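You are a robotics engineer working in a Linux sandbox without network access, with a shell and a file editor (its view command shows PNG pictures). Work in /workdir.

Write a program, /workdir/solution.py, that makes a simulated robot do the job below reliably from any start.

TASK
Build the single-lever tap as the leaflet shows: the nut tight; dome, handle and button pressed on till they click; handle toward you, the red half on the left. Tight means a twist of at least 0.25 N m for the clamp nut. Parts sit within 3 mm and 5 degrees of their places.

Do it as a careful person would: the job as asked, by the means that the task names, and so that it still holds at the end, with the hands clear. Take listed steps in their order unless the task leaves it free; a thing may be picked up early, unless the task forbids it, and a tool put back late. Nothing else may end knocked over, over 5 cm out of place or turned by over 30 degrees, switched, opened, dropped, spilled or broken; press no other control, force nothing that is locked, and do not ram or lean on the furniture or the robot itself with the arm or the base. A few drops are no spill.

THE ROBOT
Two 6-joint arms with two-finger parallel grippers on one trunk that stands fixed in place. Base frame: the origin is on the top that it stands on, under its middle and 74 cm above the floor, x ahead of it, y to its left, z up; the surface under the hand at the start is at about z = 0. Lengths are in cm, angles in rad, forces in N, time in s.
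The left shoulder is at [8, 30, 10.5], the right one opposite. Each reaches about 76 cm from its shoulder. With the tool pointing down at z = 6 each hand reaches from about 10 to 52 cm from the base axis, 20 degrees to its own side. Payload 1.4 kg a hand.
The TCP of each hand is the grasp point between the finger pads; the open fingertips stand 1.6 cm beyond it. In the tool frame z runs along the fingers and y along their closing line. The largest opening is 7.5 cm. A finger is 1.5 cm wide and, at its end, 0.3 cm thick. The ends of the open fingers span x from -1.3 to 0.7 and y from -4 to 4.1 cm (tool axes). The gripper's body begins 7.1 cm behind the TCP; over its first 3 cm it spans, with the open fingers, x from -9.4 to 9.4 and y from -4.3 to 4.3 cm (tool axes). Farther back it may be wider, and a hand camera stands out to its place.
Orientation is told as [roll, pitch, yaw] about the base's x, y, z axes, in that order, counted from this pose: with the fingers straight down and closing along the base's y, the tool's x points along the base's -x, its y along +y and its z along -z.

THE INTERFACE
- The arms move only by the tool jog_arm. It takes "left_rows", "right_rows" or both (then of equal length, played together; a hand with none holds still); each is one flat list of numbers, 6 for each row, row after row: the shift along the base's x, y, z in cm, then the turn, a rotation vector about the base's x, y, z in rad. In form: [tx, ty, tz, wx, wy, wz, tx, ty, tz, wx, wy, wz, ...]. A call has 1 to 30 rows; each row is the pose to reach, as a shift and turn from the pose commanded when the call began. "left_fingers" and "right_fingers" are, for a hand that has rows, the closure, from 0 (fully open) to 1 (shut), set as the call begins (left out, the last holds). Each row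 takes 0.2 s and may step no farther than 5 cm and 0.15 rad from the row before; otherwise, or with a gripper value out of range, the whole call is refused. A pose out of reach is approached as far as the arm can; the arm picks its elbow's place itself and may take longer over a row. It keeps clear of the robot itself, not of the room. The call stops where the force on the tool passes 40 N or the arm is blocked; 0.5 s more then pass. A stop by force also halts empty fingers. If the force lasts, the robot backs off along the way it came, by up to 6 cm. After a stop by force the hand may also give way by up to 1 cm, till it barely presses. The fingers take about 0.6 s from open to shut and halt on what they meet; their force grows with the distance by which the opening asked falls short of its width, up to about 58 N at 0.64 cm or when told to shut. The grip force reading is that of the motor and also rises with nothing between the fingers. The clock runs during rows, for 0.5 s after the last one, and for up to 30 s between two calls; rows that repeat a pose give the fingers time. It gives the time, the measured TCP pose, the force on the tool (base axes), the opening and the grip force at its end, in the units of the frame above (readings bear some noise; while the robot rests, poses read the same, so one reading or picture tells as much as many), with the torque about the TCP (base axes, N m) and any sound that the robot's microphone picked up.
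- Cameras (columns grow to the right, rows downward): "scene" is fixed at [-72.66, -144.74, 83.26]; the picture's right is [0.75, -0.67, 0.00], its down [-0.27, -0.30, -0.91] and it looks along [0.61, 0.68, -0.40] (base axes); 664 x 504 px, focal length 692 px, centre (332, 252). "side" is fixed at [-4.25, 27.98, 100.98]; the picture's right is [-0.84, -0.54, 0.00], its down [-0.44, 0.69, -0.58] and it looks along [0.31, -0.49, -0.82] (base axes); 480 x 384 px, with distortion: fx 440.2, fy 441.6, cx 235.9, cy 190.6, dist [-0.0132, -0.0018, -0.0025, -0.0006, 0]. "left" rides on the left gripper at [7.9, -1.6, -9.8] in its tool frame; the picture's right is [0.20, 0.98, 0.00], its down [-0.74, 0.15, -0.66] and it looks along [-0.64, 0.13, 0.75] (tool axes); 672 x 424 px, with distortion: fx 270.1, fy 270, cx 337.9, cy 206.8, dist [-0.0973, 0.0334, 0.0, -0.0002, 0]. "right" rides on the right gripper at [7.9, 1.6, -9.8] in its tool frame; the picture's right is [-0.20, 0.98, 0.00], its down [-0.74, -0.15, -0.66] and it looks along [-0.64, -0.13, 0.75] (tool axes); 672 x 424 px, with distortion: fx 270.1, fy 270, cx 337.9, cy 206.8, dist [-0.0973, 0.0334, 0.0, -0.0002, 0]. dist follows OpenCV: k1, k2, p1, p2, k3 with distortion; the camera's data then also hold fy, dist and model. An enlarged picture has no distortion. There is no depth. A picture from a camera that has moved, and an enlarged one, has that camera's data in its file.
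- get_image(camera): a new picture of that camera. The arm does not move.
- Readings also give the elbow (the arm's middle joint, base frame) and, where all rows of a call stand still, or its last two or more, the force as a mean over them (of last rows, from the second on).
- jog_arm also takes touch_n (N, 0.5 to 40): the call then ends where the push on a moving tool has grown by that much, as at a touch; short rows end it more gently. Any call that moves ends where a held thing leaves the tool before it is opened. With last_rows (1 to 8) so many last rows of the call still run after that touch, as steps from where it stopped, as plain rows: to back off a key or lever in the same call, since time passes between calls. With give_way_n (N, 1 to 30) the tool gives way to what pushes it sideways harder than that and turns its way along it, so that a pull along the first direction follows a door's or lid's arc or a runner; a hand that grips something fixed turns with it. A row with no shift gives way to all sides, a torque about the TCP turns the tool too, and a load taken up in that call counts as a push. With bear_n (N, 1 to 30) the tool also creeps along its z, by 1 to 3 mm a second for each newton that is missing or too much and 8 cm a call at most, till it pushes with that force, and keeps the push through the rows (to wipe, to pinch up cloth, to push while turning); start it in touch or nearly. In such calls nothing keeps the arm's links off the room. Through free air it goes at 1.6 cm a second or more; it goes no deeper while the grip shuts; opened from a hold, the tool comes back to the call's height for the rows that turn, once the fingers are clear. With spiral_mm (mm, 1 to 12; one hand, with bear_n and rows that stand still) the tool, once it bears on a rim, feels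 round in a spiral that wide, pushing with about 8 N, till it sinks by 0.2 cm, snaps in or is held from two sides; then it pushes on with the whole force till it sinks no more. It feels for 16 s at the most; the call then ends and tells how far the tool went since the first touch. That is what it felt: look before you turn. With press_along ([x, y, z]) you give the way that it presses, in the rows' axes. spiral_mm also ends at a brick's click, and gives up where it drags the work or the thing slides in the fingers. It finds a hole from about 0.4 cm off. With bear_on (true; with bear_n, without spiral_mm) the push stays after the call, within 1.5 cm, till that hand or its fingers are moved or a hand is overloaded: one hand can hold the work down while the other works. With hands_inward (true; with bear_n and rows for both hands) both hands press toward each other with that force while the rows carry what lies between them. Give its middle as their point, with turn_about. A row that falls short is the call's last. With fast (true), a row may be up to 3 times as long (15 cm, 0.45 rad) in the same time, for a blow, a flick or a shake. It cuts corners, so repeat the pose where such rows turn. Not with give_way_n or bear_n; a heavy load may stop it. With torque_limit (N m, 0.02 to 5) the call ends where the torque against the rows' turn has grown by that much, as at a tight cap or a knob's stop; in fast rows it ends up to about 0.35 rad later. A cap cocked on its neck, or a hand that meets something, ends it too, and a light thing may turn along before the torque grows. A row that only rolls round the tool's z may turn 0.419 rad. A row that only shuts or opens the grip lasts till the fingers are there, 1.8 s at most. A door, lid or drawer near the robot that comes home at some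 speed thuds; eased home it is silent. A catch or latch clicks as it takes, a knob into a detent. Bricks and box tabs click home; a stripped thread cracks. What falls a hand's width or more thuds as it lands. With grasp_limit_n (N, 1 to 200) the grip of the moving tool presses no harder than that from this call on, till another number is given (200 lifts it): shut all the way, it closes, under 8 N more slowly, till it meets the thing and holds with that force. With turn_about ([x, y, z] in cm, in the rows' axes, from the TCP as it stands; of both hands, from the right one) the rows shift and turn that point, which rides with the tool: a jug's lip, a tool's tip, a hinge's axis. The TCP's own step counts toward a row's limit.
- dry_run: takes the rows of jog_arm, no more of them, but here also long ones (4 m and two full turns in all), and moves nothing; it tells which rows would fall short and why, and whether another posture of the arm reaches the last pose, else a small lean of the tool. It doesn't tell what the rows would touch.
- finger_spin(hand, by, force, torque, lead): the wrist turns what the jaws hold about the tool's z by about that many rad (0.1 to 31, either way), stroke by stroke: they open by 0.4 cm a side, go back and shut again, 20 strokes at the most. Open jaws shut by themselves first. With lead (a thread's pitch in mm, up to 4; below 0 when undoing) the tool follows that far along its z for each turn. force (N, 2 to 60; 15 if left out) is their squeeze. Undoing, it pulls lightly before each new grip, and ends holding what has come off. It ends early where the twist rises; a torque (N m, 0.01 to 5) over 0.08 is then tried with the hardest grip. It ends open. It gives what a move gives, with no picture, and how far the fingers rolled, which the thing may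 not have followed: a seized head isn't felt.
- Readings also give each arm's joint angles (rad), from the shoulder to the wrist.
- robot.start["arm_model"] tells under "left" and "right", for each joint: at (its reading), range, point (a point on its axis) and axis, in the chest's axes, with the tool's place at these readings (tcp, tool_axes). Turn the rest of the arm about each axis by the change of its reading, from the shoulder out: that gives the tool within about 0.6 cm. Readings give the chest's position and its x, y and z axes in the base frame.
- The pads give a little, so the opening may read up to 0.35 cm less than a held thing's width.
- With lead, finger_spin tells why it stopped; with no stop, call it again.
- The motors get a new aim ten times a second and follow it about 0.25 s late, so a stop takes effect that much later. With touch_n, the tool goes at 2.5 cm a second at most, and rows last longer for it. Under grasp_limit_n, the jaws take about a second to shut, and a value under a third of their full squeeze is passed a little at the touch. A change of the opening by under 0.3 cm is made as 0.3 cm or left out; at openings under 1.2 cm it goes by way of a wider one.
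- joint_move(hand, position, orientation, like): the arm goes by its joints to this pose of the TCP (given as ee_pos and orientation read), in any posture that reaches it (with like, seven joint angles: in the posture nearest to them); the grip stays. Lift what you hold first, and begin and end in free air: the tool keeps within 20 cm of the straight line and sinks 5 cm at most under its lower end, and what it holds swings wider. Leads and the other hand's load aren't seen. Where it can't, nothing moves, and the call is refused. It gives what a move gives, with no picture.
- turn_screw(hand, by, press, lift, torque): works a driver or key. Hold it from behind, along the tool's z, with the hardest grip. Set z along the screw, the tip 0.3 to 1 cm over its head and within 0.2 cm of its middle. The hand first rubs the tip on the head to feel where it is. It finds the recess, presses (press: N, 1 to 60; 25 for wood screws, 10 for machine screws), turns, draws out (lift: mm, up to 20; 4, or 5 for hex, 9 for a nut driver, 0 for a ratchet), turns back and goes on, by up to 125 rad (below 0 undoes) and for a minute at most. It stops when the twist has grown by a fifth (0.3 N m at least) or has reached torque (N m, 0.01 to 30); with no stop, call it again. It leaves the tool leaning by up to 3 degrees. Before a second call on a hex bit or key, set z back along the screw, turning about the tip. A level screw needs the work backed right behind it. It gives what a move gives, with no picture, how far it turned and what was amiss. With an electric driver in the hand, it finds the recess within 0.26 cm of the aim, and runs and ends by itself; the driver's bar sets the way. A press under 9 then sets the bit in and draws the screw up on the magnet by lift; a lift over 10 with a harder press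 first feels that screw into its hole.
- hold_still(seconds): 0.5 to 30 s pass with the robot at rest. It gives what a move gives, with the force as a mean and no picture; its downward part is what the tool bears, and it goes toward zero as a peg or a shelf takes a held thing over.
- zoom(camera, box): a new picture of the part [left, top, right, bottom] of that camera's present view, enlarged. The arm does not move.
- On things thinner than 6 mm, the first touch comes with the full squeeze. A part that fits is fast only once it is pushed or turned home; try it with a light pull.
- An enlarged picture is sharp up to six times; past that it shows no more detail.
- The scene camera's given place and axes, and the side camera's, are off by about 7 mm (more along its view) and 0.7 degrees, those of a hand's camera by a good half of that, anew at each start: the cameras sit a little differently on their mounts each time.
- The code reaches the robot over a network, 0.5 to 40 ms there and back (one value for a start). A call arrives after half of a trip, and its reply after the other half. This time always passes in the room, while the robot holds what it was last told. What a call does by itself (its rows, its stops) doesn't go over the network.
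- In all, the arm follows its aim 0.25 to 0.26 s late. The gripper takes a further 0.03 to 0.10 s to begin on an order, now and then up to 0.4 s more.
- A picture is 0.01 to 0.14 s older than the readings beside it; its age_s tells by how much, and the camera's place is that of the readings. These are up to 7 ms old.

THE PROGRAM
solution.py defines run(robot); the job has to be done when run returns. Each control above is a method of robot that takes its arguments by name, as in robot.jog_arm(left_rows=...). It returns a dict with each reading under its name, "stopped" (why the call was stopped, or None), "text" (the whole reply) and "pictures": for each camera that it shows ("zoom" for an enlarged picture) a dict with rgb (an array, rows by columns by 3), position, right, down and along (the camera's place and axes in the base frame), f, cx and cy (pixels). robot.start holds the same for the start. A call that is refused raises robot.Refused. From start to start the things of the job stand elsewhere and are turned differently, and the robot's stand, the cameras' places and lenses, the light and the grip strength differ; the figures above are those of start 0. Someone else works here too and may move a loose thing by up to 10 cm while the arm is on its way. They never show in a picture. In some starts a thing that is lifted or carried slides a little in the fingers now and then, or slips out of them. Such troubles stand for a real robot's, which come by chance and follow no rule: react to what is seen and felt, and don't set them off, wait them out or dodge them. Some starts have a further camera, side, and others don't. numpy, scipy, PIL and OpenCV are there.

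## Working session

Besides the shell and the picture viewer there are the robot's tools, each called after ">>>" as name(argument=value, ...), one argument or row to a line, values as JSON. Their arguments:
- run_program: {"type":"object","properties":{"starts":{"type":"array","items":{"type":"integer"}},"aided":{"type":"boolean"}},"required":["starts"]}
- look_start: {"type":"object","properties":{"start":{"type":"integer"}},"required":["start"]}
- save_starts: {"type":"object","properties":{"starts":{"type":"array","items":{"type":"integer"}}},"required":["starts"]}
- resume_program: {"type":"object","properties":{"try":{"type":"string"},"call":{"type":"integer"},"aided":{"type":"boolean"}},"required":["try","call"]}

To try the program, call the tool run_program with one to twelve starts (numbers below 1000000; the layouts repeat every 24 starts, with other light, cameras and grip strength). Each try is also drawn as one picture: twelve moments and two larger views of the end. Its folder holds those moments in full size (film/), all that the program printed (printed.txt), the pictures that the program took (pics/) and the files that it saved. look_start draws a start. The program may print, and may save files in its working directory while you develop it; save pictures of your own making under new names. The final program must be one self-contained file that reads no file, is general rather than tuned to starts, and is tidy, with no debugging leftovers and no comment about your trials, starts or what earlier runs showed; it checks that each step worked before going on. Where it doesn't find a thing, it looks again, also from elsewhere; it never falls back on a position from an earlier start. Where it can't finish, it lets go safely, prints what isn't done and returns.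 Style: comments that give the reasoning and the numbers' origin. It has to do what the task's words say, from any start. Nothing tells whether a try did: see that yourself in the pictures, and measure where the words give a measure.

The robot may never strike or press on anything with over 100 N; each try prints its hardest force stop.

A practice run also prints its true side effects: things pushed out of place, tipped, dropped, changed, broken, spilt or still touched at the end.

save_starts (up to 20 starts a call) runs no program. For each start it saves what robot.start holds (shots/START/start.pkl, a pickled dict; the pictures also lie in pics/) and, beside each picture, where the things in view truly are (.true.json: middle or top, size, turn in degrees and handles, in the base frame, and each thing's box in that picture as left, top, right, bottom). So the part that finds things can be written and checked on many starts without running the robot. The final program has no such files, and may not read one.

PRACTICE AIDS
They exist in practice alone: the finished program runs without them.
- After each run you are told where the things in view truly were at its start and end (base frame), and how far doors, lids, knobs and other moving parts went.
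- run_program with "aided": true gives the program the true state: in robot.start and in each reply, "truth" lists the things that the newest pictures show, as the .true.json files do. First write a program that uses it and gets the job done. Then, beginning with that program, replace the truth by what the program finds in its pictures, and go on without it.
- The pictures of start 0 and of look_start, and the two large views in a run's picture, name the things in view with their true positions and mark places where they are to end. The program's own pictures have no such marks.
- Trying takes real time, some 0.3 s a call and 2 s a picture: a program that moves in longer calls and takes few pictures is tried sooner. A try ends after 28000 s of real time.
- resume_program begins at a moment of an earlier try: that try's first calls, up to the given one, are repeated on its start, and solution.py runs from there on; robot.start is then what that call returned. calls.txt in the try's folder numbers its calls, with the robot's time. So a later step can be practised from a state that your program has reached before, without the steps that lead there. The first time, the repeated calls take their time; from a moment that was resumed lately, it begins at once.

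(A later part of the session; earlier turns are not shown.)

```bash
cd /workdir; cat src/g_cell.py
```

```text
# ------------------------------------------------------------- the workplace
CLAMPED = spread(0.005, 0.0005)


class Thing:
    """Something on the table. T is its pose when last seen, `quality` how well that is borne out, and
    `blur` by how many cm it may be off; `rival` is set where another turn would look the same.
    It has `tumbled` if it fell or was let go tipped. `refuted` lists where a close look didn't find it,
    and `failures` the plans to take it that came to nothing.
    """
    # Right fits in enlarged pictures score about 0.7 to 0.95, wrong ones up to 0.6.
    SURE = 0.68

    def __init__(self, kind):
        self.kind, self.T, self.quality, self.blur = kind, None, 0.0, math.inf
        self.rival, self.tumbled, self.refuted, self.failures = False, False, [], []

    @property
    def sure(self):
        return self.quality >= self.SURE


class Cell:
    """The robot and what it knows of its surroundings."""

    def __init__(self, robot):
        self.robot, self.readings = robot, robot.start
        self.calibration = Calibration()
        self.arms = [Arm(self, name) for name in ("left", "right")]
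        self.things = [Thing(kind) for kind in [*SOLIDS, "glide ring"] if kind != "tap"]
        self.leaflet = next(thing for thing in self.things if thing.kind == "leaflet")
        # Till the work begins, things lie as they were laid out; later they may have fallen over.
        self.tap_found, self.disturbed = False, False
        self.walls, self.clicks, self.chance = [], 0, np.random.default_rng(0)
        self.steps = [Step(*row) for row in STEPS]
        self.stack = {}  # the parts that are on the tap, with their poses in its axes

    def call(self, name, **arguments):
        try:
            reply = getattr(self.robot, name)(**arguments)
        except self.robot.Refused as refusal:
            raise Setback(f"{name} was refused: {refusal}") from None
        if "left_ee_pos" in reply:
            self.readings = reply
        heard = [line for line in reply["text"].splitlines() if line.startswith("heard")]
        self.clicks += any("snap" in line or "click" in line for line in heard)
        return reply

    @property
    def tap(self):
        return self.calibration.tap_pose()

    def other(self, arm):
        return self.arms[arm is self.arms[0]]

    def step_for(self, kind):
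        return next(step for step in self.steps if step.kind == kind)

    def pose_of(self, thing):
        return self.tap @ self.stack[thing] if thing in self.stack else thing.T

    def loose(self, but=None):
        taken = [but, *(arm.held for arm in self.arms), *self.stack]
        return [thing for thing in self.things if thing.T is not None and thing not in taken]

    def standing(self, but=None):
        """(kind, pose) of all that stands on the table."""
        fitted = [(thing.kind, self.tap @ T) for thing, T in self.stack.items() if thing is not but]
        return [("tap", self.tap)] * self.tap_found + fitted + [(thing.kind, thing.T) for thing in self.loose(but)]

    def space(self, arm=None, but=None, other_at=None):
        """What an arm must keep clear of, the other arm included: where it is, or at the angles `other_at`."""
        solids = [s for kind, T in self.standing(but) for s in solids_at(kind, T)] + self.walls
        # Each arm stands on a plate.
        solids += [cuboid((-4.5, -10.5, 0), (4.5, 10.5, 2.2), flat_pose(*a.kin.base)) for a in self.arms]
        rods = list(MAST)
        if arm:
            other = self.other(arm)
            q = other.read_angles() if other_at is None else other_at
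            rods += arm_rods(other.kin, q)
            solids.append(cuboid((-10.5, -7.5, -10), (2.5, 7.5, 2.6), other.true_pose(q)))
        return Space(solids + [capsule(a, b, r + 1.5) for a, b, r in rods])

    def tap_shapes(self, but=None):
        """The tap as far as it is built: one shape for all that is round its axis or fixed, and the
        (shape, pose) of tube, stem and lever, which may swivel and so tell nothing of its place."""
        parts = [(pieces_of(thing.kind, 48), T) for thing, T in self.stack.items() if thing is not but]
        return (Shape(*pieces_of("tap", 48), *(moved(pieces[0], T) for pieces, T in parts)),
                [(Shape(*pieces[1:]), self.tap @ T) for pieces, T in parts if pieces[1:]])

    # ---- measuring with a hand's camera
    def doubt(self, arm, T, freedom, on_tap=False):
        """Covariance of where a thing at T may seem to be: the arm's errors and its own freedom."""
        J = self.calibration.sensitivity(arm, T, on_tap)
        return J @ self.calibration.P @ J.T + freedom

    def learn(self, arm, view, fit, freedom, on_tap=False):
        """Corrects the calibration by the fit of a standing thing; gives its pose in the new frame."""
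        in_camera, tap = inv(view.T) @ fit.T, self.tap
        J = self.calibration.sensitivity(arm, fit.prior, on_tap)
        self.calibration.update(J, J @ self.calibration.P @ J.T + freedom, gap(fit.T, fit.prior), fit.covariance)
        # Loose things were placed by pictures that held the tap too, so they keep their places beside it.
        for thing in self.loose():
            thing.T = self.tap @ inv(tap) @ thing.T
        view.T = arm.true_pose() @ arm.mount
        return view.T @ in_camera

    def measure_tap(self, arm, view, but=None):
        shape, others = self.tap_shapes(but)
        others += [(shape_of(arm.held.kind), arm.held_pose)] if arm.held else []
        others += [(shape_of(but.kind), self.tap @ self.stack[but])] if but else []
        fit = search(view, shape, [self.tap], self.doubt(arm, self.tap, CLAMPED, True), others)
        if fit.score > 0.5 and fit.count >= 40 and fit.surprise < 40:
            self.learn(arm, view, fit, CLAMPED, True)

    def measure_held(self, arm, view):
        """Fits the held part; tells whether it shows.

        Between the pads it can shift, turn about their closing line, and roll about its axis or its
        tube. If it doesn't fit well where it was, it is looked for five times as far, and then swung round.
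        Each fit starts from how the part was gripped, or lay after its last slide, so that the small
        errors of the fits can't add up.
        """
        tool, kind = arm.true_pose(), arm.held.kind
        T = tool @ arm.as_gripped
        to_world = np.kron(np.eye(2), tool[:3, :3])
        to_world[:3, 3:] = np.cross(tool[:3, :3].T, T[:3, 3] - apply(tool, (0, 0, 1))).T
        by_tube = kind == "spout" and arm.held_width < 3
        roll = to_world[:, 3:] @ arm.as_gripped[:3, :3] @ (TUBE_AXES[:, 0] if by_tube else UP)

        def fit_within(scale, pivots, rolls):
            in_tool = np.diag(np.array([0.15 * scale, 0.03, 0.15 * scale, 0.01, 0.035 * scale, 0.01]) ** 2)
            rolled = 0.02 + 0.01 * scale + max(rolls) / 2
            covariance = to_world @ in_tool @ to_world.T + spread(0.02, 0.003) + np.outer(roll, roll) * rolled ** 2
            poses = [nudged(T, to_world[:, 4] * a + roll * b) for a in pivots for b in rolls]
            if kind in LEVERED and arm.held_width > 3 and scale == 1:
                return search_by_hub(view, kind, T, covariance)
            return search(view, shape_of(kind), poses, covariance, keep=2 + scale // 2)
        fit = near = fit_within(1, [0], [0])
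        if fit.score < 0.75:
            # Only a tube or a lever shows a roll well enough to be followed far.
            rolls = np.arange(-2, 3) * 0.08 if kind in LEVERED else [0]
            fit = fit.or_better(fit_within(5, np.arange(-4, 5) * 0.09, rolls))
        if fit.score < 0.55:
            fit = fit.or_better(fit_within(5, np.arange(-15, 16) * 0.09, [0]))
        if fit.score < 0.5 or fit.count < 40:
            return False
        arm.in_hand = inv(tool) @ fit.T
        if fit is not near or fit.surprise > 8:
            arm.as_gripped = arm.in_hand
        return True


# ------------------------------------------------------------ ways for an arm
def room(arm, q, balls, space):
    """The least gap between the arm at joint angles (..., 6) and anything else."""
    T, points = arm.kin.chain(q)
    hand = carried(T, balls)
    every = np.concatenate([hand, link_balls(points)], -2)
    # The table's height is known better than the place of any thing, hence the 0.25 cm.
    table = (every[..., 2] - every[..., 3]).min(-1) + 0.25
    return np.minimum(np.minimum(space.clearance(every), table), own_clearance(arm.kin, points, hand))


def arm_balls(arm):
    balls = hand_balls(arm.opening)
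    return balls if arm.held is None else np.concatenate([balls, part_balls(arm.held.kind, arm.in_hand)])


def tucked(arm, heading):
    """Joint angles with the hand drawn in high over the arm's foot; the heading counts toward the other arm."""
    q = arm.kin.inverse(tool_pose((arm.kin.base[0] + 17, arm.kin.base[1], 21.5), 0, 0.35))[0]
    return np.r_[heading, q[1:]]


def path_through(arm, corners, pace):
    """Joint angles along a broken line, `pace` cm apart as measured at the tool and the wrist."""
    fine = np.concatenate([np.linspace(a, b, 12, endpoint=False) for a, b in zip(corners, corners[1:])]
                          + [[corners[-1]]])
    T, points = arm.kin.chain(fine)
    steps = np.maximum.reduce([np.linalg.norm(np.diff(T[:, :3, 3], axis=0), axis=1),
                               np.linalg.norm(np.diff(points[:, 3], axis=0), axis=1),
                               25 * np.abs(np.diff(fine, axis=0)).max(1)])
    way = np.r_[0, np.cumsum(steps + 1e-9)]
    at = way[-1] * eased(math.ceil(way[-1] / pace) + 3)
    return np.stack([np.interp(at, way, fine[:, j]) for j in range(6)], 1), way[-1]


def find_way(arm, goal):
    """Corners of a way in joint space to the angles `goal`: straight, or over raised and drawn-in postures."""
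    start, space, balls = arm.read_angles(), arm.cell.space(arm), arm_balls(arm)
    ends = room(arm, np.array([start, goal]), balls, space)

    def via(q, rise, draw):
        q = q - rise * np.eye(6)[1]
        return np.clip(q + draw * (np.r_[tucked(arm, q[0])[:5], q[5]] - q), *(arm.kin.limits + (0.06, -0.06)).T)

    def cost(corners):
        path, length = path_through(arm, corners, 2.0)
        gaps = room(arm, path, balls, space)
        if gaps.min() < min(0.6, ends.min() - 0.05):
            return math.inf
        # The soft arm trails and cuts corners by up to 2 cm, so narrower places count against a way.
        return length + 6 * (np.maximum(3.0 - gaps, 0) ** 2).sum()

    ways = [[start, goal]] + [[start, via(start, rise, draw), via(goal, rise, draw), goal]
                              for rise in (0.1, 0.22, 0.4, 0.65) for draw in (0, 0.5, 1)]
    ways += [[start, via(start, rise, 0), via(start, rise, 1), via(goal, rise, 1), via(goal, rise, 0), goal]
             for rise in (0.15, 0.4)]
    costs = [cost(way) for way in ways]
    chance = arm.cell.chance
    while min(costs) == math.inf and len(ways) < 400:
        middle = [via(q + chance.normal(0, 0.25, 6), *chance.uniform(0, (0.7, 1))) for q in (start, goal)]
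        ways.append([start, *middle, goal])
        costs.append(cost(ways[-1]))
    if min(costs) == math.inf:
        raise Setback("no free way for the arm")
    return ways[int(np.argmin(costs))]


def travel(arm, goal, opening=None):
    """Moves through free air to a true tool pose, or to joint angles."""
    goal = arm.angles(goal) if np.ndim(goal) == 2 else goal
    for _ in range(3):
        corners = [arm.aim, *find_way(arm, goal)[1:]]
        # 3.2 cm a row is 16 cm a second.
        if arm.run(path_through(arm, corners, 3.2)[0], opening) or np.abs(arm.read_angles() - goal).max() < 0.1:
            return
    raise Setback("the arm doesn't get to its place")


def parked(arm):
    """Joint angles with an arm drawn in and turned away from the middle, as far as there is room."""
    candidates = np.array([tucked(arm, a) for a in (-1.1, -0.8, -0.5, -0.2, -1.4, 0, 0.3, 0.6)])
    return candidates[np.minimum(room(arm, candidates, hand_balls(FULL_OPENING), arm.cell.space()), 4).argmax()]


def park(arm):
    goal = parked(arm)
    if np.abs(goal - arm.read_angles()).max() > 0.1:
        travel(arm, goal)
```

```bash
cd /workdir; cat src/h_plan.py
```

```text
# ------------------------------------------------------------ choosing grasps
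class Part:
    """How a kind of part is held and how it goes on.

    width: across the grip. lows: heights over its underside for the fingertips' lowest corner.
    top: upper end of the gripped wall. entry: height of its underside over the table where the
    close fit begins. keyed: whether its turn matters. click: the push (N) at which it snaps home.
    """

    def __init__(self, width, lows, top, entry, keyed=False, click=0):
        self.width, self.lows, self.top, self.entry, self.keyed, self.click = width, lows, top, entry, keyed, click


PARTS = {
    "base ring": Part(5.8, (0.15,), 1.04, BODY_TOP),
    "glide ring": Part(5.5, (-0.3, 0.02), 0.36, BODY_TOP),
    "spout": Part(5.5, (2.0,), 4.7, BODY_TOP, keyed=True),
    "cartridge": Part(3.48, (2.62,), 3.4, BODY_TOP, keyed=True),
    "nut": Part(4.8, (0.7,), 2.55, 11.4),
    "dome": Part(5.5, (1.0,), 2.9, 11.9, click=25),
    "handle": Part(4.5, (0.35,), 1.7, 14.0, keyed=True, click=20),
    "button": Part(2.0, (0.15,), 0.9, 15.2, keyed=True, click=8),
}


class Step:
    """A part's kind, the height of its underside when it is home, and the height to which it is led.

    A part that is screwed or clicks is `secured` once that has been felt or heard. The `whim` grows
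    with each setback, and adds so much chance to the costs that other ways get tried.
    """

    def __init__(self, kind, seat, halt):
        self.kind, self.seat, self.halt, self.part = kind, seat, halt, PARTS[kind]
        self.thing, self.secured, self.whim = None, kind != "nut" and not self.part.click, 0.0

    def home(self, yaw=0.0):
        """The part's pose on the tap. The spout hangs in its play by the weight of its tube."""
        droop = pose(rot([0, 0.031, 0]), (-0.07, 0, 0)) if self.kind == "spout" else np.eye(4)
        return flat_pose(0, 0, self.seat, yaw) @ droop


# The leaflet's order. The rings slide the last bit by themselves, where the palm would meet the
# body's top or the fingertips the part below. The nut stops at its thread, the last three at their catches.
STEPS = [("base ring", 1.8, 3.0), ("glide ring", 2.9, 3.25), ("spout", 3.35, 3.3), ("glide ring", 8.14, 8.5),
         ("cartridge", 8.0, 8.0), ("nut", 9.2, 9.65), ("dome", 8.62, 8.8), ("handle", 12.7, 12.85),
         ("button", 14.7, 14.8)]
# With this lean the wrist's centre is right over the fingertips: a push then hardly bends the wrist.
BEST_LEAN = 0.24
LEANS = (-0.3, -0.15, 0.0, 0.12, BEST_LEAN, 0.36, 0.48, 0.6, 0.72, 0.82, 0.91, 0.95)
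HOVER = 5.0
# The fingers come this much wider than the part; the second figure is for where things stand close.
SPARES = (1.8, 0.9)
# With a ring any lower than this, the palm comes near the body's top.
LOWEST = 3.4
# What it costs to put a part down and take it anew, on the scale of pose_cost.
REGRASP = 2.0


def pad_grasp(point, R, depth):
    """The tool pose that puts the pads, `depth` behind the fingertips, on a point."""
    return pose(R, np.array(point) - R @ [0.05, 0, TIP - depth])


class Grasps:
    """The ways to hold a kind of part: tool poses in its axes, widths and costs.

    Those of one `style` differ only by a turn about the part's axis. Those of style -1 serve only
    to move the part about: to fetch it out of a corner, to stand it up or to swivel it.
    """

    def __init__(self, kind):
        part, rows, around = PARTS[kind], [], np.arange(24) * math.pi / 12
        for style, (low, lean) in enumerate(itertools.product(part.lows, LEANS)):
            depth = min(0.7, (part.top - low) / 2)
            # A fingertip is 1.06 cm wide, so its lower corner hangs by half of that times the lean.
            height = low + depth * math.cos(lean) + 0.53 * abs(math.sin(lean))
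            if height < part.top + 0.25:
                cost = (2.5 + 0.4 * part.click) * (lean - BEST_LEAN) ** 2 + 1.5 * (low != part.lows[0])
                rows += [(pad_grasp((0, 0, height), tool_pose(UP, a, lean)[:3, :3], depth), part.width, style, cost)
                         for a in around]
        if len(SOLIDS[kind]) > 1:
            free = Space(SOLIDS[kind][1:]).clearance(carried(np.array([r[0] for r in rows]), hand_balls(part.width)))
            rows = [row for row, clear in zip(rows, free) if clear > 0.3]
        if kind not in ("spout", "glide ring"):
            # From all round, for when it has fallen over.
            for lean, a in itertools.product(np.arange(-16, 16) * math.pi / 16, around):
                point = (0, 0, part.top / 2 + math.copysign(0.22, math.cos(lean)))
                rows.append((pad_grasp(point, tool_pose(UP, a, lean)[:3, :3], min(0.5, 0.3 * part.top)),
                             part.width, -1, 0.6))
        if kind == "spout":
            # Across the tube: from above, aslant, and from a side for when it lies.
            # The farther from the centre of weight, the worse.
            ways = [(0, lean) for lean in (0, 0.3, 0.6, 0.9, 1.2)] + [
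                (side * about, lean) for side in (1, -1) for about in (0.6, 0.8, 1.0, 1.3, 1.57, 1.85, 2.15, 2.45)
                for lean in (-0.3, 0, 0.3, 0.6, 0.85)]
            for x, heading, (about, lean) in itertools.product((6.0, 7.5, 9.0, 11.0, 13.0), (0, math.pi), ways):
                R = TUBE_AXES @ rot([about, 0, 0]) @ tool_pose(UP, heading, lean)[:3, :3]
                point = (x, 0, 2.25 + 0.49 * (x - 3.81))
                rows.append((pad_grasp(point, R, 0.6 - 0.3 * abs(lean) * (about != 0)), 2.1, -1, 0.4 * (x - 5)))
        if kind == "handle":
            # Across the lever: its width, or its thickness for when it lies on a side.
            for x, heading, lean, side in itertools.product((4.2, 6.5), (0, math.pi), LEANS[::2], (0, 1, -1)):
                R = rot([side * math.pi / 2, 0, 0]) @ tool_pose(UP, heading, lean)[:3, :3]
                rows.append((LEVER @ pad_grasp((x, 0, 0), R, 0.5), 0.69 if side else 1.75, -1, 0.4 * (x - 3)))
        own = Space(SOLIDS[kind])
        rows = [row for row in rows
                if row[2] >= 0 or own.clearance(carried(row[0], hand_balls(row[1] + SPARES[1]))) > 0.25]
        self.G, self.width, self.style, self.cost = (np.array(column) for column in zip(*rows))


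grasps_of = functools.cache(Grasps)


def over(arm, T, height):
    """Tool poses (..., 4, 4) raised by a height. Far out, the arm can rise only on an arc round its shoulder."""
    out, T = (T[..., :3, 3] - np.append(arm.kin.base, 0)) * (1, 1, 0), T.copy()
    T[..., :3, 3] += height * (UP - 0.25 * unit(out) * (np.linalg.norm(out, axis=-1, keepdims=True) > 62))
    return T


def pose_cost(arm, way, balls, space):
    """How hard it is for the tool to pass the poses along the first axis of `way`; inf if it can't."""
    way = np.asarray(way)
    cost, ok = np.full(way.shape[1:-2], np.inf), way[0, ..., 2, 2] < -0.4
    q, margin = arm.kin.inverse(way[:, ok])
    # Offsets and the wind-up for a push need about 0.06 rad of each joint's range.
    cost[ok] = np.where(margin > 0.06, 0.1 / np.maximum(margin, 0.06) + 0.12 * q[..., 5] ** 2, np.inf).max(0)
    q, ok = q[:, np.isfinite(cost[ok])], np.isfinite(cost)
    # The balls hold about 0.2 cm of spare; to use that up is the last resort.
    gaps = np.min([room(arm, angles, balls, space) for angles in q], 0) if ok.any() else 0
    cost[ok] += np.where(gaps > -0.2, 0.25 / np.maximum(gaps, 0.18) + 25 * np.maximum(0.18 - gaps, 0), np.inf)
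    return cost


def taking_costs(arm, kind, T, space, spare, heights=(0, 1.5, HOVER), thin=1):
    """For part poses (..., 4, 4) and each grasp the cost of going there, the fingers wider by `spare`."""
    grasps = grasps_of(kind)
    cost = np.empty(T.shape[:-2] + grasps.cost.shape)
    for width in set(grasps.width):
        these = grasps.width == width
        tool = T[..., None, :, :] @ grasps.G[these]
        cost[..., these] = pose_cost(arm, [over(arm, tool, height) for height in heights],
                                     hand_balls(min(width + spare, FULL_OPENING))[::thin], space)
    return cost


def barred(arm, T):
    """Whether the robot won't go to a pose. It keeps off the strip between its arms' feet by a rule
    of its own, so near there it is asked, with 0.7 cm allowed for the sag."""
    if T[0, 3] > arm.kin.base[0] + 14 or abs(T[1, 3]) > abs(arm.kin.base[1]) + 5:
        return False
    row = gap(arm.command(arm.angles(shifted(T, -0.7 * UP))), arm.sent)
    return "no clear posture" in arm.cell.call("dry_run", **{f"{arm.name}_rows": row.tolist()})["text"]


def stack_top(cell, but=None):
    return max([BODY_TOP] + [T[2, 3] + shape_of(thing.kind).vertices[:, 2].max()
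                             for thing, T in cell.stack.items() if thing.kind != "spout" and thing is not but])


def planning_space(cell, arm, but=None):
    return cell.space(arm, but, parked(cell.other(arm)))


class Plan:
    """The cheapest transfer of a thing, given for each arm and grasp the costs of taking it and of going on.

    With `targets`, poses in the tap's axes, the plan ends on the tap; without, on the table.
    """

    def __init__(self, cell, thing, taking, onward, targets=None):
        grasps, T = grasps_of(thing.kind), cell.pose_of(thing)
        while True:
            total = taking + onward
            spare, a, number = np.unravel_index(total.argmin(), total.shape)
            if total.min() == math.inf or not barred(cell.arms[a], T @ grasps.G[number]):
                break
            taking[:, a, number] = math.inf
        self.thing, self.arm, self.cost = thing, cell.arms[a], total.min()
        if self.cost == math.inf:
            # The nearer hand may yet find a way by a closer look.
            self.arm = min(cell.arms, key=lambda arm: norm(arm.kin.base - T[:2, 3]))
        self.grasp, self.width = grasps.G[number], grasps.width[number]
        self.target = None if targets is None else targets[a, number]
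        self.opening = min(self.width + SPARES[spare], FULL_OPENING)


def reaching_costs(cell, thing, whim):
    """The cost of taking a thing, for each of the SPARES, arms and grasps.

    An arm that has failed at it is shunned, most of all with a like grasp.
    """
    spaces = [planning_space(cell, arm) for arm in cell.arms]
    cost = np.array([[taking_costs(arm, thing.kind, cell.pose_of(thing), space, spare) + 0.8 * k
                      for arm, space in zip(cell.arms, spaces)] for k, spare in enumerate(SPARES)])
    for plan in thing.failures:
        unlike = np.linalg.norm((grasps_of(thing.kind).G - plan.grasp)[:, :3] * (1, 1, 1, 0.1), axis=(1, 2))
        cost[:, cell.arms.index(plan.arm)] += 1 + 2 * np.exp(-(unlike / 0.5) ** 2)
    return cost + whim * cell.chance.random(cost.shape[1:])


def turning_room(thing):
    """The nut needs room to be turned; 0.8 rad each way gives strokes of a quarter turn at least."""
    return (0, -0.8, 0.8) if thing.kind == "nut" else (0,)


def pushing_cost(cell, arm, step):
    """Beyond 42 cm the arm is so soft that the wind-up for a hard push may count as a blockage."""
    return step.part.click * max(norm(cell.tap[:2, 3] - arm.kin.base) - 42, 0) / 100


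def fitting_costs(cell, thing, step):
    """For each arm and grasp the cost of fitting the part with it, and the part's pose on the tap then."""
    grasps, balls = grasps_of(thing.kind), hand_balls(step.part.width + 0.8)
    G, style = grasps.G, grasps.style
    way = [cell.tap @ flat_pose(0, 0, z, turn) @ G for turn in turning_room(thing)
           for z in (max(LOWEST, step.seat), stack_top(cell, thing) + 1.5)]
    cost = np.array([pose_cost(arm, way, balls, planning_space(cell, arm, thing)) + pushing_cost(cell, arm, step)
                     for arm in cell.arms]) + np.where(style >= 0, grasps.cost, np.inf)
    best = np.tile(np.arange(len(G)), (2, 1))
    for s in () if step.part.keyed else set(style):
        # A round part goes on with whatever turn suits the arm best.
        best[:, style == s] = np.where(style == s, cost, np.inf).argmin(1)[:, None]
    return np.take_along_axis(cost, best, 1), pose(p=(0, 0, step.seat)) @ G[best] @ np.linalg.inv(G)


@functools.cache
def releases(kind):
    """For each rest in SET_DOWN the poses over a spot from which a part settles in it, the level one
    first, and their costs.

    The hand leans by 0.8 rad at most, so a part may have to be let go tipped, or a little over the
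    table. One that is upside down gets no farther than onto its side, and has to be taken once more.
    """
    middle, poses, costs = shape_of(kind, 24).middle, [], []
    sizes = (0.1, 0.2, 0.35, 0.5, 0.7, 1.35, 1.57, 1.8, 2.7)
    tips = [(0, 0)] + list(itertools.product(sizes, np.arange(24) * math.pi / 12))
    for rest, (size, a), drop in itertools.product(SET_DOWN[kind], tips, (0, 0.4, 0.8)):
        T = resting(kind, rot([size * math.cos(a), size * math.sin(a), 0]) @ rest[:3, :3])
        poses.append(shifted(T, drop * UP - apply(T, middle) * (1, 1, 0)))
        costs.append(4 * size + 2 * drop + 3 * abs(apply(poses[-1] - rest, middle)[2]) + 10 * (size > 1))
    return np.reshape(poses, (len(SET_DOWN[kind]), -1, 4, 4)), np.reshape(costs, (len(SET_DOWN[kind]), -1))


@functools.cache
def tipping_costs(kind):
    """For each rest in SET_DOWN and each grasp the cost of the best release that keeps the hand over the table."""
    grasps = grasps_of(kind)
    hands = np.array([carried(G, hand_balls(width + 1)) for G, width in zip(grasps.G, grasps.width)])
    return np.array([np.min([np.where((apply(T, hands[..., :3])[..., 2] - hands[..., 3]).min(1) > 0.1, cost, np.inf)
                             for T, cost in zip(*of_rest)], 0) for of_rest in zip(*releases(kind))])


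def free_places(cell, thing):
    """Eight free spots between the things, where there surely is table, each with twelve turns."""
    bases = np.array([arm.kin.base for arm in cell.arms])
    hull = cv2.convexHull(np.float32([*bases, *(T[:2, 3] for _, T in cell.standing())]))
    spots = np.array([(x, y, 0.5) for x in range(0, 70, 2) for y in range(-70, 71, 2)
                      if cv2.pointPolygonTest(hull, (x, y), True) > -2])
    reach = np.linalg.norm(spots[:, None, :2] - bases, axis=2)
    # Wide gaps are best, and about 38 cm from an arm's foot, or from both; close to the robot is worst.
    worth = np.minimum(cell.space(but=thing).distance(spots) - shape_of(thing.kind, 24).radius, 6)
    worth -= 0.3 * np.abs(reach - 38).min(1) + 0.08 * np.maximum(reach.max(1) - 45, 0)
    worth -= np.maximum(24 - reach.min(1), 0) + np.maximum(20 - spots[:, 0], 0) * (np.abs(spots[:, 1]) < 30)
    places = []
    for _ in range(8):
        spot = spots[worth.argmax()]
        worth[np.linalg.norm(spots - spot, axis=1) < 7] = -np.inf
        places += [flat_pose(*spot[:2], 0, turn) for turn in np.arange(12) * math.pi / 6]
    return np.array(places)


class Detour:
    """The ways of a part onto the tap by the table, with up to three new grips.

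    `lying` is the cost of the rest of the way for each rest in SET_DOWN and each of the `places`,
    `holding` that for each arm and grasp with which the part is first brought to one of them.
    """

    def __init__(self, cell, thing, step):
        kind, grasps = thing.kind, grasps_of(thing.kind)
        self.places, space = free_places(cell, thing), cell.space(but=thing)
        poses = self.places @ releases(kind)[0][:, :1]
        self.free = np.array([space.clearance(carried(T, part_balls(kind, np.eye(4)))) > 1.5 for T in poses])
        # At a free spot every third ball of the hand tells enough; the part itself is in no grasp's way.
        there = np.array([[taking_costs(arm, kind, T, planning_space(cell, arm, thing), SPARES[1], (0, HOVER), 3)
                           for T in poses] for arm in cell.arms]) + np.where(self.free, 0, np.inf)[..., None]
        direct, self.holding = fitting_costs(cell, thing, step)[0], np.inf
        for _ in range(3):
            self.lying = (there + np.minimum(direct, self.holding)[:, None, None]).min((0, 3))
            level = there + self.lying[..., None]
            # For a tipped release the arm's reach is only supposed, so it counts as one more grip.
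            tipped = level.min((2, 3))[..., None] + tipping_costs(kind) + REGRASP
            self.holding = (np.minimum(level.min(2), tipped).min(1) + REGRASP
                            + np.where(grasps.style < 0, grasps.cost, grasps.cost / 3))


def plan_fitting(cell, thing, step):
    """The way of a loose part onto the tap: straight, or first to where it can be taken better."""
    taking = reaching_costs(cell, thing, step.whim)
    direct, targets = fitting_costs(cell, thing, step)
    plans = [Plan(cell, thing, taking, direct, targets)]
    if plans[0].cost > taking.min() + direct.min() + REGRASP + 1:
        plans.append(Plan(cell, thing, taking, Detour(cell, thing, step).holding))
    return min(plans, key=lambda plan: plan.cost)


def plan_on_tap(cell, step, target, swivel):
    """A grasp for a part that is on the tap, to swivel it or else to push it on to the target."""
    thing, grasps = step.thing, grasps_of(step.kind)
    lowest = shifted(target, max(LOWEST - target[2, 3], 0) * UP)
    way = np.array([cell.tap @ flat_pose(0, 0, 0, turn) @ blend(cell.stack[thing], lowest, share)
                    for share in (0.5, 1) for turn in turning_room(thing)])
    onward = np.array([taking_costs(arm, step.kind, way, planning_space(cell, arm, thing), SPARES[1]).max(0)
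                       + pushing_cost(cell, arm, step) for arm in cell.arms])
    onward += np.where(grasps.style < 0, 0 if swivel else np.inf, grasps.cost)
    return Plan(cell, thing, reaching_costs(cell, thing, step.whim), onward,
                np.broadcast_to(target, onward.shape + (4, 4)))
```

```bash
cd /workdir; cat src/k_handle.py src/l_fit.py
```

```text
# ---------------------------------------------------------- taking and leaving
# A part on the tap has about 1 mm of play round the axis; its height and its turn are in question.
ON_TAP = spread((0.06, 0.06, 0.4), 0.025, 0.15)
# The fingers let go this much wider than the part.
LETTING_GO = 1.4


def middle_of(cell, thing):
    return apply(cell.pose_of(thing), shape_of(thing.kind).middle)


def go_to_view(cell, arm, thing, near, whim, used=()):
    """Moves to a posture close to the angles `near` from which the camera sees a thing well, if there is one,
    and from another side than from the places `used`.

    A loose thing is seen steeply and with all that lies round it, with the fingers 10 cm over the
    table. A part on the tap is seen closer and more from the side, which shows its height.
    """
    closest, slant = (20, 0.9) if thing in cell.stack else (26, 0.55)
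    point = middle_of(cell, thing)
    bearing = math.atan2(*(point[:2] - arm.kin.base)[::-1])
    poses = []
    for turn, lean in itertools.product(np.arange(-6, 7) * 0.3, (-0.15, 0.1, 0.35, 0.6)):
        T = tool_pose(point, bearing + turn, lean)
        poses += [shifted(T, point - apply(T @ arm.mount, (closest + farther) * unit((0, row, 1))))
                  for row in (-0.45, -0.2) for farther in (0, 4, 9, 15)]
    q, margin = arm.kin.inverse(np.array(poses))
    cameras = np.array(poses) @ arm.mount
    rays = cameras[:, :3, 3] - point
    sight_lines = point + unit(rays)[:, None] * np.array([4, 6, 8, 11, 14, 18])[:, None]
    # All of the thing should be in the picture's upper half, which is free of the fingers.
    C = carried(np.linalg.inv(cameras), part_balls(thing.kind, cell.pose_of(thing)))
    cut_off = ((np.abs(C[..., 1] / C[..., 2] + 0.3) > 0.38) | (np.abs(C[..., 0] / C[..., 2]) > 1.1)).mean(1)
    cost = (0.6 * np.linalg.norm(q - near, axis=1) + 0.1 * np.linalg.norm(rays, axis=1) + 6 * cut_off
            + 1.5 * np.abs(np.arccos(unit(rays)[:, 2]) - slant) + whim * cell.chance.random(len(q))
            + 2 * ramp(cell.space(but=thing).distance(sight_lines).min(1), 1.5, -0.5))
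    if thing in cell.stack and thing.kind in LEVERED:
        # From a side, a turn would look like a droop.
        cost += 2.5 * np.abs(unit(rays) @ cell.pose_of(thing)[:3, 1])
    for eye in used:
        cost += 6 * ramp(unit(rays[:, :2]) @ unit((eye - point)[:2]), math.cos(0.9), 1)
    gaps = room(arm, q, hand_balls(FULL_OPENING), cell.space(arm))
    cost = np.where((margin > 0.05) & (gaps > 2), cost + 0.5 * np.maximum(4 - gaps, 0), np.inf)
    if cost.min() < np.inf:
        travel(arm, q[cost.argmin()], FULL_OPENING)
    return cost.min() < np.inf


def inspect(cell, arm, thing, guesses=()):
    """Measures how a part sits on the tap, also trying `guesses` in the tap's axes; tells whether it shows."""
    shape = shape_of(thing.kind)
    view = arm.look(middle_of(cell, thing), max(shape.radius + 1.5, 6 if guesses else 4.5))
    cell.measure_tap(arm, view, but=thing)
    tap, others = cell.tap_shapes(but=thing)
    poses = [cell.tap @ T for T in (cell.stack[thing], *guesses)]
    if thing.kind in LEVERED:
        poses += [cell.tap @ flat_pose(0, 0, 0, turn) @ cell.stack[thing] for turn in np.arange(-20, 21) * 0.03]
    fit = search(view, shape, poses, cell.doubt(arm, poses[0], ON_TAP, True), [(tap, cell.tap), *others], keep=4)
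    if fit.score < 0.5 or fit.count < 40:
        return False
    T = cell.learn(arm, view, fit, ON_TAP, True)
    cell.stack[thing] = inv(cell.tap) @ T
    return True


def grounded(cell, spout):
    """The spout's pose with its hub on what lies under it: the peg's board or the table."""
    under = apply(spout.T, (0, 0, 2.4)) * (1, 1, 0) + 0.6 * UP
    ground = 1.2 * (cell.space(but=spout).distance(under) < 0)
    lowest = apply(spout.T, Shape(pieces_of("spout", 24)[0]).vertices)[:, 2].min()
    return shifted(spout.T, (ground - lowest) * UP)


def locate(cell, arm, thing, whole):
    """Finds a part's exact pose from where the hand is; gives by how many cm it was off, a turn
    counted as the way of a fingertip 4 cm out.

    Only a picture that holds the `whole` spout tells its tilt where it lies on something. From right
    over it a part may be hidden; the look from the side has to do then.
    """
    kind, middle = thing.kind, pose(p=shape_of(thing.kind).middle)
    before = cell.pose_of(thing) @ middle
    if thing in cell.stack:
        if not inspect(cell, arm, thing) and whole:
            raise Setback(f"the {kind} doesn't show on the tap")
    else:
        T, shift = levelled(kind, thing.T), max(thing.blur / 2, 0.8)
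        freedom = spread((shift, shift, 0.03), 0.004, 0.15)
        if kind == "spout" and cell.space(but=thing).clearance(part_balls(kind, T)) < 0.5:
            T, freedom = grounded(cell, thing), spread((shift, shift, 0.15), 0.08 if whole else 0.02, 0.1)
        others, rest = [(shape_of(k, 24), A) for k, A in cell.standing(thing)], rest_of(kind, T)
        guesses = [T]
        if whole and thing.tumbled and kind in LIDS and rest < 2:
            guesses.append(T @ inv(RESTS[kind][rest]) @ RESTS[kind][1 - rest])
        fit = max((examine(cell, arm, kind, guess, others, freedom) for guess in guesses), key=lambda f: f.support)
        if fit.count < 60 and not whole:
            return 0.0
        # Chrome that mirrors the table may show only a third of its edges; its colours then have to agree.
        needed = 0.55 if fit.surprise > 12 else 0.3 if Sight(fit.view).agreement(kind, fit.T) > 0.75 else 0.42
        if fit.score < needed or fit.count < 60:
            thing.quality = 0.0
            thing.refuted.append(thing.T[:3, 3])
            raise Setback(f"the {kind} isn't where it was")
        # A fit that is far from its guess tells of a moved part, not of the arm's errors.
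        thing.T = cell.learn(arm, fit.view, fit, freedom) if fit.surprise < 30 else fit.T
        thing.quality, thing.blur, thing.rival = max(thing.quality, fit.score), blur(cell, arm, thing.T), fit.rival
    off = gap(cell.pose_of(thing) @ middle, before)
    return max(norm(off[:3]), 4 * norm(off[3:]))


def look_over(cell, arm, thing, near, whim):
    """Looks at a part and its neighbours from a safe height; tells whether it lay where it was thought to."""
    park(cell.other(arm))
    used = []
    while len(used) < 3 and go_to_view(cell, arm, thing, near, whim, used):
        before = middle_of(cell, thing)
        used.append(scan(cell, arm).eye)
        if norm(middle_of(cell, thing) - before) > 4:
            return False
        locate(cell, arm, thing, whole=True)
        if not thing.rival:
            break
    return True


def grip(cell, plan):
    """Takes a last look from over the part and shuts the fingers on it; False if it has moved."""
    arm, thing = plan.arm, plan.thing
    park(cell.other(arm))
    travel(arm, over(arm, cell.pose_of(thing) @ plan.grasp, HOVER), plan.opening)
    for _ in range(3):
        arm.steady(over(arm, cell.pose_of(thing) @ plan.grasp, HOVER))
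        arm.take_up_load()
        off = locate(cell, arm, thing, whole=False)
        if off > 1.5:
            return False
        if off < 0.4:
            break
    T = cell.pose_of(thing) @ plan.grasp
    arm.settle(over(arm, T, 3), 0.15)
    for attempt in range(3):
        off = arm.steady(T)
        # Friction holds a stretched arm up by 0.4 cm at the most, and a fingertip may brush the table.
        if off[2] > (0.5 if attempt else 0.9):
            arm.line(over(arm, T, HOVER))
            raise Setback(f"the fingers met something on their way to the {thing.kind}")
        if norm(off[:3]) < 0.15:
            break
        arm.take_up_load()
    arm.set_opening(0)
    # The pads give by up to 0.35 cm.
    if not plan.width - 0.5 < arm.opening < plan.width + 0.15:
        arm.set_opening(plan.opening)
        arm.line(over(arm, T, HOVER))
        raise Setback(f"the fingers didn't shut on the {thing.kind}")
    arm.held, arm.held_width = thing, arm.opening
    thing.quality, thing.rival, thing.tumbled = 1.0, False, False
    T = inv(arm.true_pose()) @ cell.pose_of(thing)
    # The fingers draw the part to their middle.
    arm.in_hand = arm.as_gripped = shifted(T, (0, -apply(T, plan.grasp[:3, 3])[1], 0))
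    cell.stack.pop(thing, None)
    return True


def take(cell, planner, whim):
    """Grips a part as `planner` tells, planning anew after each look; gives the plan that it followed."""
    looked = set()
    for _ in range(9):
        plan = planner()
        arm, thing = plan.arm, plan.thing
        # A plan counts as failed till it has got through.
        thing.failures.append(plan)
        if (arm, thing) not in looked:
            near = arm.angles(cell.pose_of(thing) @ plan.grasp) if plan.cost < math.inf else arm.read_angles()
            if look_over(cell, arm, thing, near, whim):
                looked.add((arm, thing))
        elif plan.cost == math.inf:
            raise Setback(f"no hand can get at the {thing.kind}")
        elif grip(cell, plan):
            thing.failures.clear()
            return plan
        else:
            looked.clear()
        thing.failures.pop()
    raise Setback(f"the {thing.kind} doesn't stay in its place")


def look_in_hand(cell, arm):
    shape = shape_of(arm.held.kind)
    cell.measure_held(arm, arm.look(apply(arm.held_pose, shape.middle), shape.radius + 1.5))


def lift(cell, arm):
    """Raises the held part. It may slide in the fingers, so it is its own rise that counts."""
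    spout = arm.held.kind == "spout"
    arm.set_load(SPOUT_WEIGHT * spout)
    # The spout has to come off its peg.
    goal = arm.held_pose[2, 3] + HOVER + 1.5 * spout
    for _ in range(3):
        if goal - arm.held_pose[2, 3] > 0.8:
            arm.steady(over(arm, arm.true_pose(), goal - arm.held_pose[2, 3]))
            arm.take_up_load()
            look_in_hand(cell, arm)


def let_go(cell, arm, on_tap=None):
    """Opens the hand and draws it up. The part is left on the table, or at the pose `on_tap`."""
    arm.set_load(0.0)
    thing, tool = arm.held, arm.true_pose()
    arm.set_opening(arm.held_width + LETTING_GO + 0.15)
    arm.held, rise = None, HOVER
    if on_tap is None:
        thing.T, thing.blur = levelled(thing.kind, tool @ arm.in_hand), 2.0
        thing.tumbled = tilt_of(tool @ arm.in_hand) > 0.3
    else:
        cell.stack[thing] = on_tap
        if norm(tool[:2, 3] - cell.tap[:2, 3]) < 4:
            rise = max(stack_top(cell) + 1.5 + TIP - tool[2, 3], 3)
    if abs(tool[2, 1]) > 0.2:
        # One finger is partly under the part, so the hand first draws back along the fingers.
        tool = tool @ pose(p=(0, 0, -2))
        arm.line(tool)
    arm.line(shifted(tool, rise * UP))


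def choose_place(cell, arm):
    """The pose in which to let go of the held part: as level as may be, where it has the easiest way on."""
    thing = arm.held
    step = next(step for step in cell.steps if step.kind == thing.kind and step.thing not in cell.stack)
    detour, (poses, tipping) = Detour(cell, thing, step), releases(thing.kind)
    onward = np.where(detour.free, np.minimum(detour.lying, 50), np.inf)
    onward += (0.3 + step.whim) * cell.chance.random(onward.shape)
    balls, space = hand_balls(arm.held_width + 1), planning_space(cell, arm, thing)
    least, best, place = tipping + onward.min(1)[:, None], math.inf, None
    for rest, k in zip(*np.unravel_index(least.argsort(None), least.shape)):
        if least[rest, k] < best - 0.5:
            tools = detour.places @ poses[rest, k] @ inv(arm.in_hand)
            cost = pose_cost(arm, [tools, over(arm, tools, HOVER)], balls, space) + tipping[rest, k] + onward[rest]
            if cost.min() < best:
                best, place = cost.min(), detour.places[cost.argmin()] @ poses[rest, k]
    if place is None:
        raise Setback(f"no place to put the {thing.kind} down")
    return place


def put_down(cell, arm):
    T = choose_place(cell, arm)
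    travel(arm, shifted(T @ inv(arm.in_hand), HOVER * UP))
    look_in_hand(cell, arm)
    arm.settle(shifted(T @ inv(arm.in_hand), 2.5 * UP), 0.2)
    # The table is where the hand stays behind its command.
    for height in np.arange(0.8, -1.8, -0.5):
        if arm.steady(shifted(T @ inv(arm.in_hand), height * UP))[2] > 0.3:
            break
    let_go(cell, arm)
# ------------------------------------------------------------ work on the tap
class Fitting:
    """Leads a held part along the tap's axis. Heights are those of its underside over the table."""

    def __init__(self, cell, step, plan):
        self.cell, self.step, self.arm, self.target = cell, step, plan.arm, plan.target
        self.clicks, self.unseen = cell.clicks, 0

    def goal(self, z, turn=0.0):
        return self.cell.tap @ flat_pose(0, 0, z - self.target[2, 3], turn) @ self.target

    def tool_at(self, z, turn=0.0):
        return self.goal(z, turn) @ inv(self.arm.in_hand)

    @property
    def height(self):
        return self.arm.held_pose[2, 3]

    def cost_at(self, tool, opening):
        return pose_cost(self.arm, [tool], hand_balls(opening), self.cell.space(self.arm))

    def see(self):
        """One picture shows both the part and the tap, so the arm's errors drop out between them."""
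        rise, radius = (0.3, 5.3) if self.step.kind == "spout" else (-0.5, 4.5)
        view = self.arm.look(self.cell.tap[:3, 3] + (self.height + rise) * UP, radius)
        self.unseen = 0 if self.cell.measure_held(self.arm, view) else self.unseen + 1
        if self.unseen == 2:
            raise Setback(f"the {self.step.kind} doesn't show between the fingers")
        self.cell.measure_tap(self.arm, view)

    def play(self, heights, forces=0.0, turns=0.0, tremor=0.8):
        """Plays rows of heights, downward forces and turns; gives the height at which the part ends."""
        commands = [self.arm.angles(self.tool_at(z, turn), force)
                    for z, force, turn in np.broadcast(heights, forces, turns)]
        self.arm.tremble(commands + commands[-1:] * 2, tremor, 4)
        return self.height

    def align(self, z, tolerance):
        """Brings the part onto the axis at a height. The fits have 0.8 to 1 mm of play."""
        for _ in range(5):
            off = gap(self.arm.held_pose, self.goal(z))
            if norm(off[:2]) < tolerance and abs(off[2]) < 0.2 and norm(off[3:5]) < 0.012 and abs(off[5]) < 0.02:
                return
            self.arm.steady(self.tool_at(z))
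            self.arm.take_up_load()
            self.see()

    def approach(self):
        """Carries the part over the tap, as high as the arm can, till the camera has shown where it is."""
        top, entry = stack_top(self.cell), self.step.part.entry
        for above in (4, 3, 2.2, 1.5):
            if self.arm.kin.inverse(self.tool_at(top + above))[1] > 0.06:
                break
        travel(self.arm, self.tool_at(top + above))
        look_in_hand(self.cell, self.arm)
        # The board's edges in a wider picture tell how the tap is turned.
        self.cell.measure_tap(self.arm, self.arm.look(self.cell.tap[:3, 3] + (self.height - top / 2) * UP, 10))
        self.arm.steady(self.tool_at(top + 1.5))
        self.arm.take_up_load()
        self.see()
        way = np.array([self.tool_at(z) for z in (max(self.step.seat, LOWEST), entry)])
        if not np.isfinite(self.cost_at(way, self.arm.held_width + 0.8)).all():
            raise Setback(f"the {self.step.kind} has slid too far in the fingers")
        if top > entry + 0.1:
            self.align(top + 0.5, 0.15)

    def slide_on(self, edge):
        """Feels the part over an edge with 4 N and leads it down; where it hangs, it is aligned anew."""
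        halt = self.step.halt
        for _ in range(5):
            self.align(edge + 0.4, 0.07)
            z = self.play(np.r_[np.linspace(self.height, edge - 0.1, 5), [edge - 0.1] * 6],
                          np.r_[[0] * 5, 1, 2, 3, 4, 4, 4])
            while halt + 0.1 < z < edge - 0.35:
                # A stretch of 1.5 cm can't press harder than about 10 N.
                edge, z = z, self.play(np.linspace(z, max(z - 1.5, halt), 5))
            if z < halt + 0.25:
                return
            self.see()
            edge = self.height
        raise Setback(f"the {self.step.kind} doesn't slide on")

    def press(self):
        """Pushes harder till the click is heard. Without one, a pull of 5 N tells whether the part holds."""
        step = self.step
        try:
            # The arm stops by itself at 40 N.
            for force in np.linspace(0.6 * step.part.click, min(1.3 * step.part.click + 10, 36), 5):
                self.play([step.halt] * 3, force, tremor=0.5)
                if self.cell.clicks > self.clicks:
                    break
            pressed = self.play(step.seat, np.linspace(force, 0, 4), tremor=0.5)
        finally:
            step.secured = self.cell.clicks > self.clicks
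        if not step.secured:
            step.secured = self.play(step.seat, [-2, -5, -5, -5], tremor=0.5) < pressed + 0.45
            self.play(step.seat, [0, 3, 3, 0], tremor=0.5)

    def stroke(self, z, turn, end, twists):
        """Turns the nut clockwise till `end` or till it is tight; gives where it ended, and whether tight.

        The joints' friction shows in the twist, so only what it has beyond its usual value counts.
        Tight is then 0.45 N m, well over the 0.25 asked for, or a lasting 0.3 where the pads slip.
        """
        beyond = [0.0] * 3
        while turn > end:
            # Near the end the twist grows by 2.3 N m a radian.
            start, turn = turn, max(turn - (0.24 if beyond[-1] < 0.18 else 0.07), end)
            self.play(z, 4.0, [(start + turn) / 2, turn], tremor=0)
            twists.append(self.arm.reading("wrist_torque")[2])
            beyond.append(twists[-1] - np.clip(np.median(twists), 0, 0.3))
            if min(beyond[-2:]) > 0.45 or np.median(beyond[-4:]) > 0.3:
                return turn, True
            if norm(gap(self.arm.held_pose, self.goal(z))[:2]) > 0.6:
                # Slipping pads walk off the nut sideways, so they need a new grip.
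                return turn, sorted(beyond[-6:])[-2] > 0.3
        return turn, False

    def tighten(self):
        """Screws the nut down stroke by stroke. It is tight when two grips in a row find it so."""
        step, arm = self.step, self.arm
        z, wide = (step.seat + step.halt) / 2, step.part.width + LETTING_GO
        turns = np.arange(-11, 12) * 0.2
        barred = turns[self.cost_at(np.array([self.tool_at(z, turn) for turn in turns]), wide) > 2]
        end, start = barred[barred < -0.5].max(initial=-2.2) + 0.2, barred[barred > 0.5].min(initial=2.2) - 0.2
        turn, twists, was_tight, turned = 0.0, [], False, 0.0
        # The thread takes three turns, and its start may be up to one turn away.
        while turned < 6 * 2 * math.pi:
            before = turn
            turn, tight = self.stroke(z, turn, end, twists)
            self.play(z, 0.0, [turn], tremor=0)
            if tight and was_tight:
                step.secured = True
                return
            was_tight, turned = tight, turned + before - turn
            arm.set_opening(wide)
            back = min(start, max(end + 1.2, 0.4)) if tight else start
            self.play(z, 0.0, np.linspace(turn, back, int(abs(back - turn) / 0.12) + 3), tremor=0.6)
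            turn = back
            arm.set_opening(0)
            if abs(arm.opening - arm.held_width) > 0.4:
                raise Setback("the fingers didn't shut on the nut")
        raise Setback("the nut doesn't get tight")

    def finish(self):
        """Brings home a part that has slid on, and lets go of it."""
        step = self.step
        if step.kind == "nut":
            self.tighten()
        elif step.part.click:
            self.press()
        elif step.halt <= step.seat:
            self.play(step.halt, [2, 4, 6, 6, 6, 3, 0])
        let_go(self.cell, self.arm, step.home(yaw_of(self.target)))

    def swivel(self):
        turn = wrap(yaw_of(inv(self.goal(self.height)) @ self.arm.held_pose))
        self.play(self.height, 0.0, np.r_[np.linspace(turn, 0, int(abs(turn) / 0.05) + 2), [0] * 4])
        let_go(self.cell, self.arm, self.target)
```

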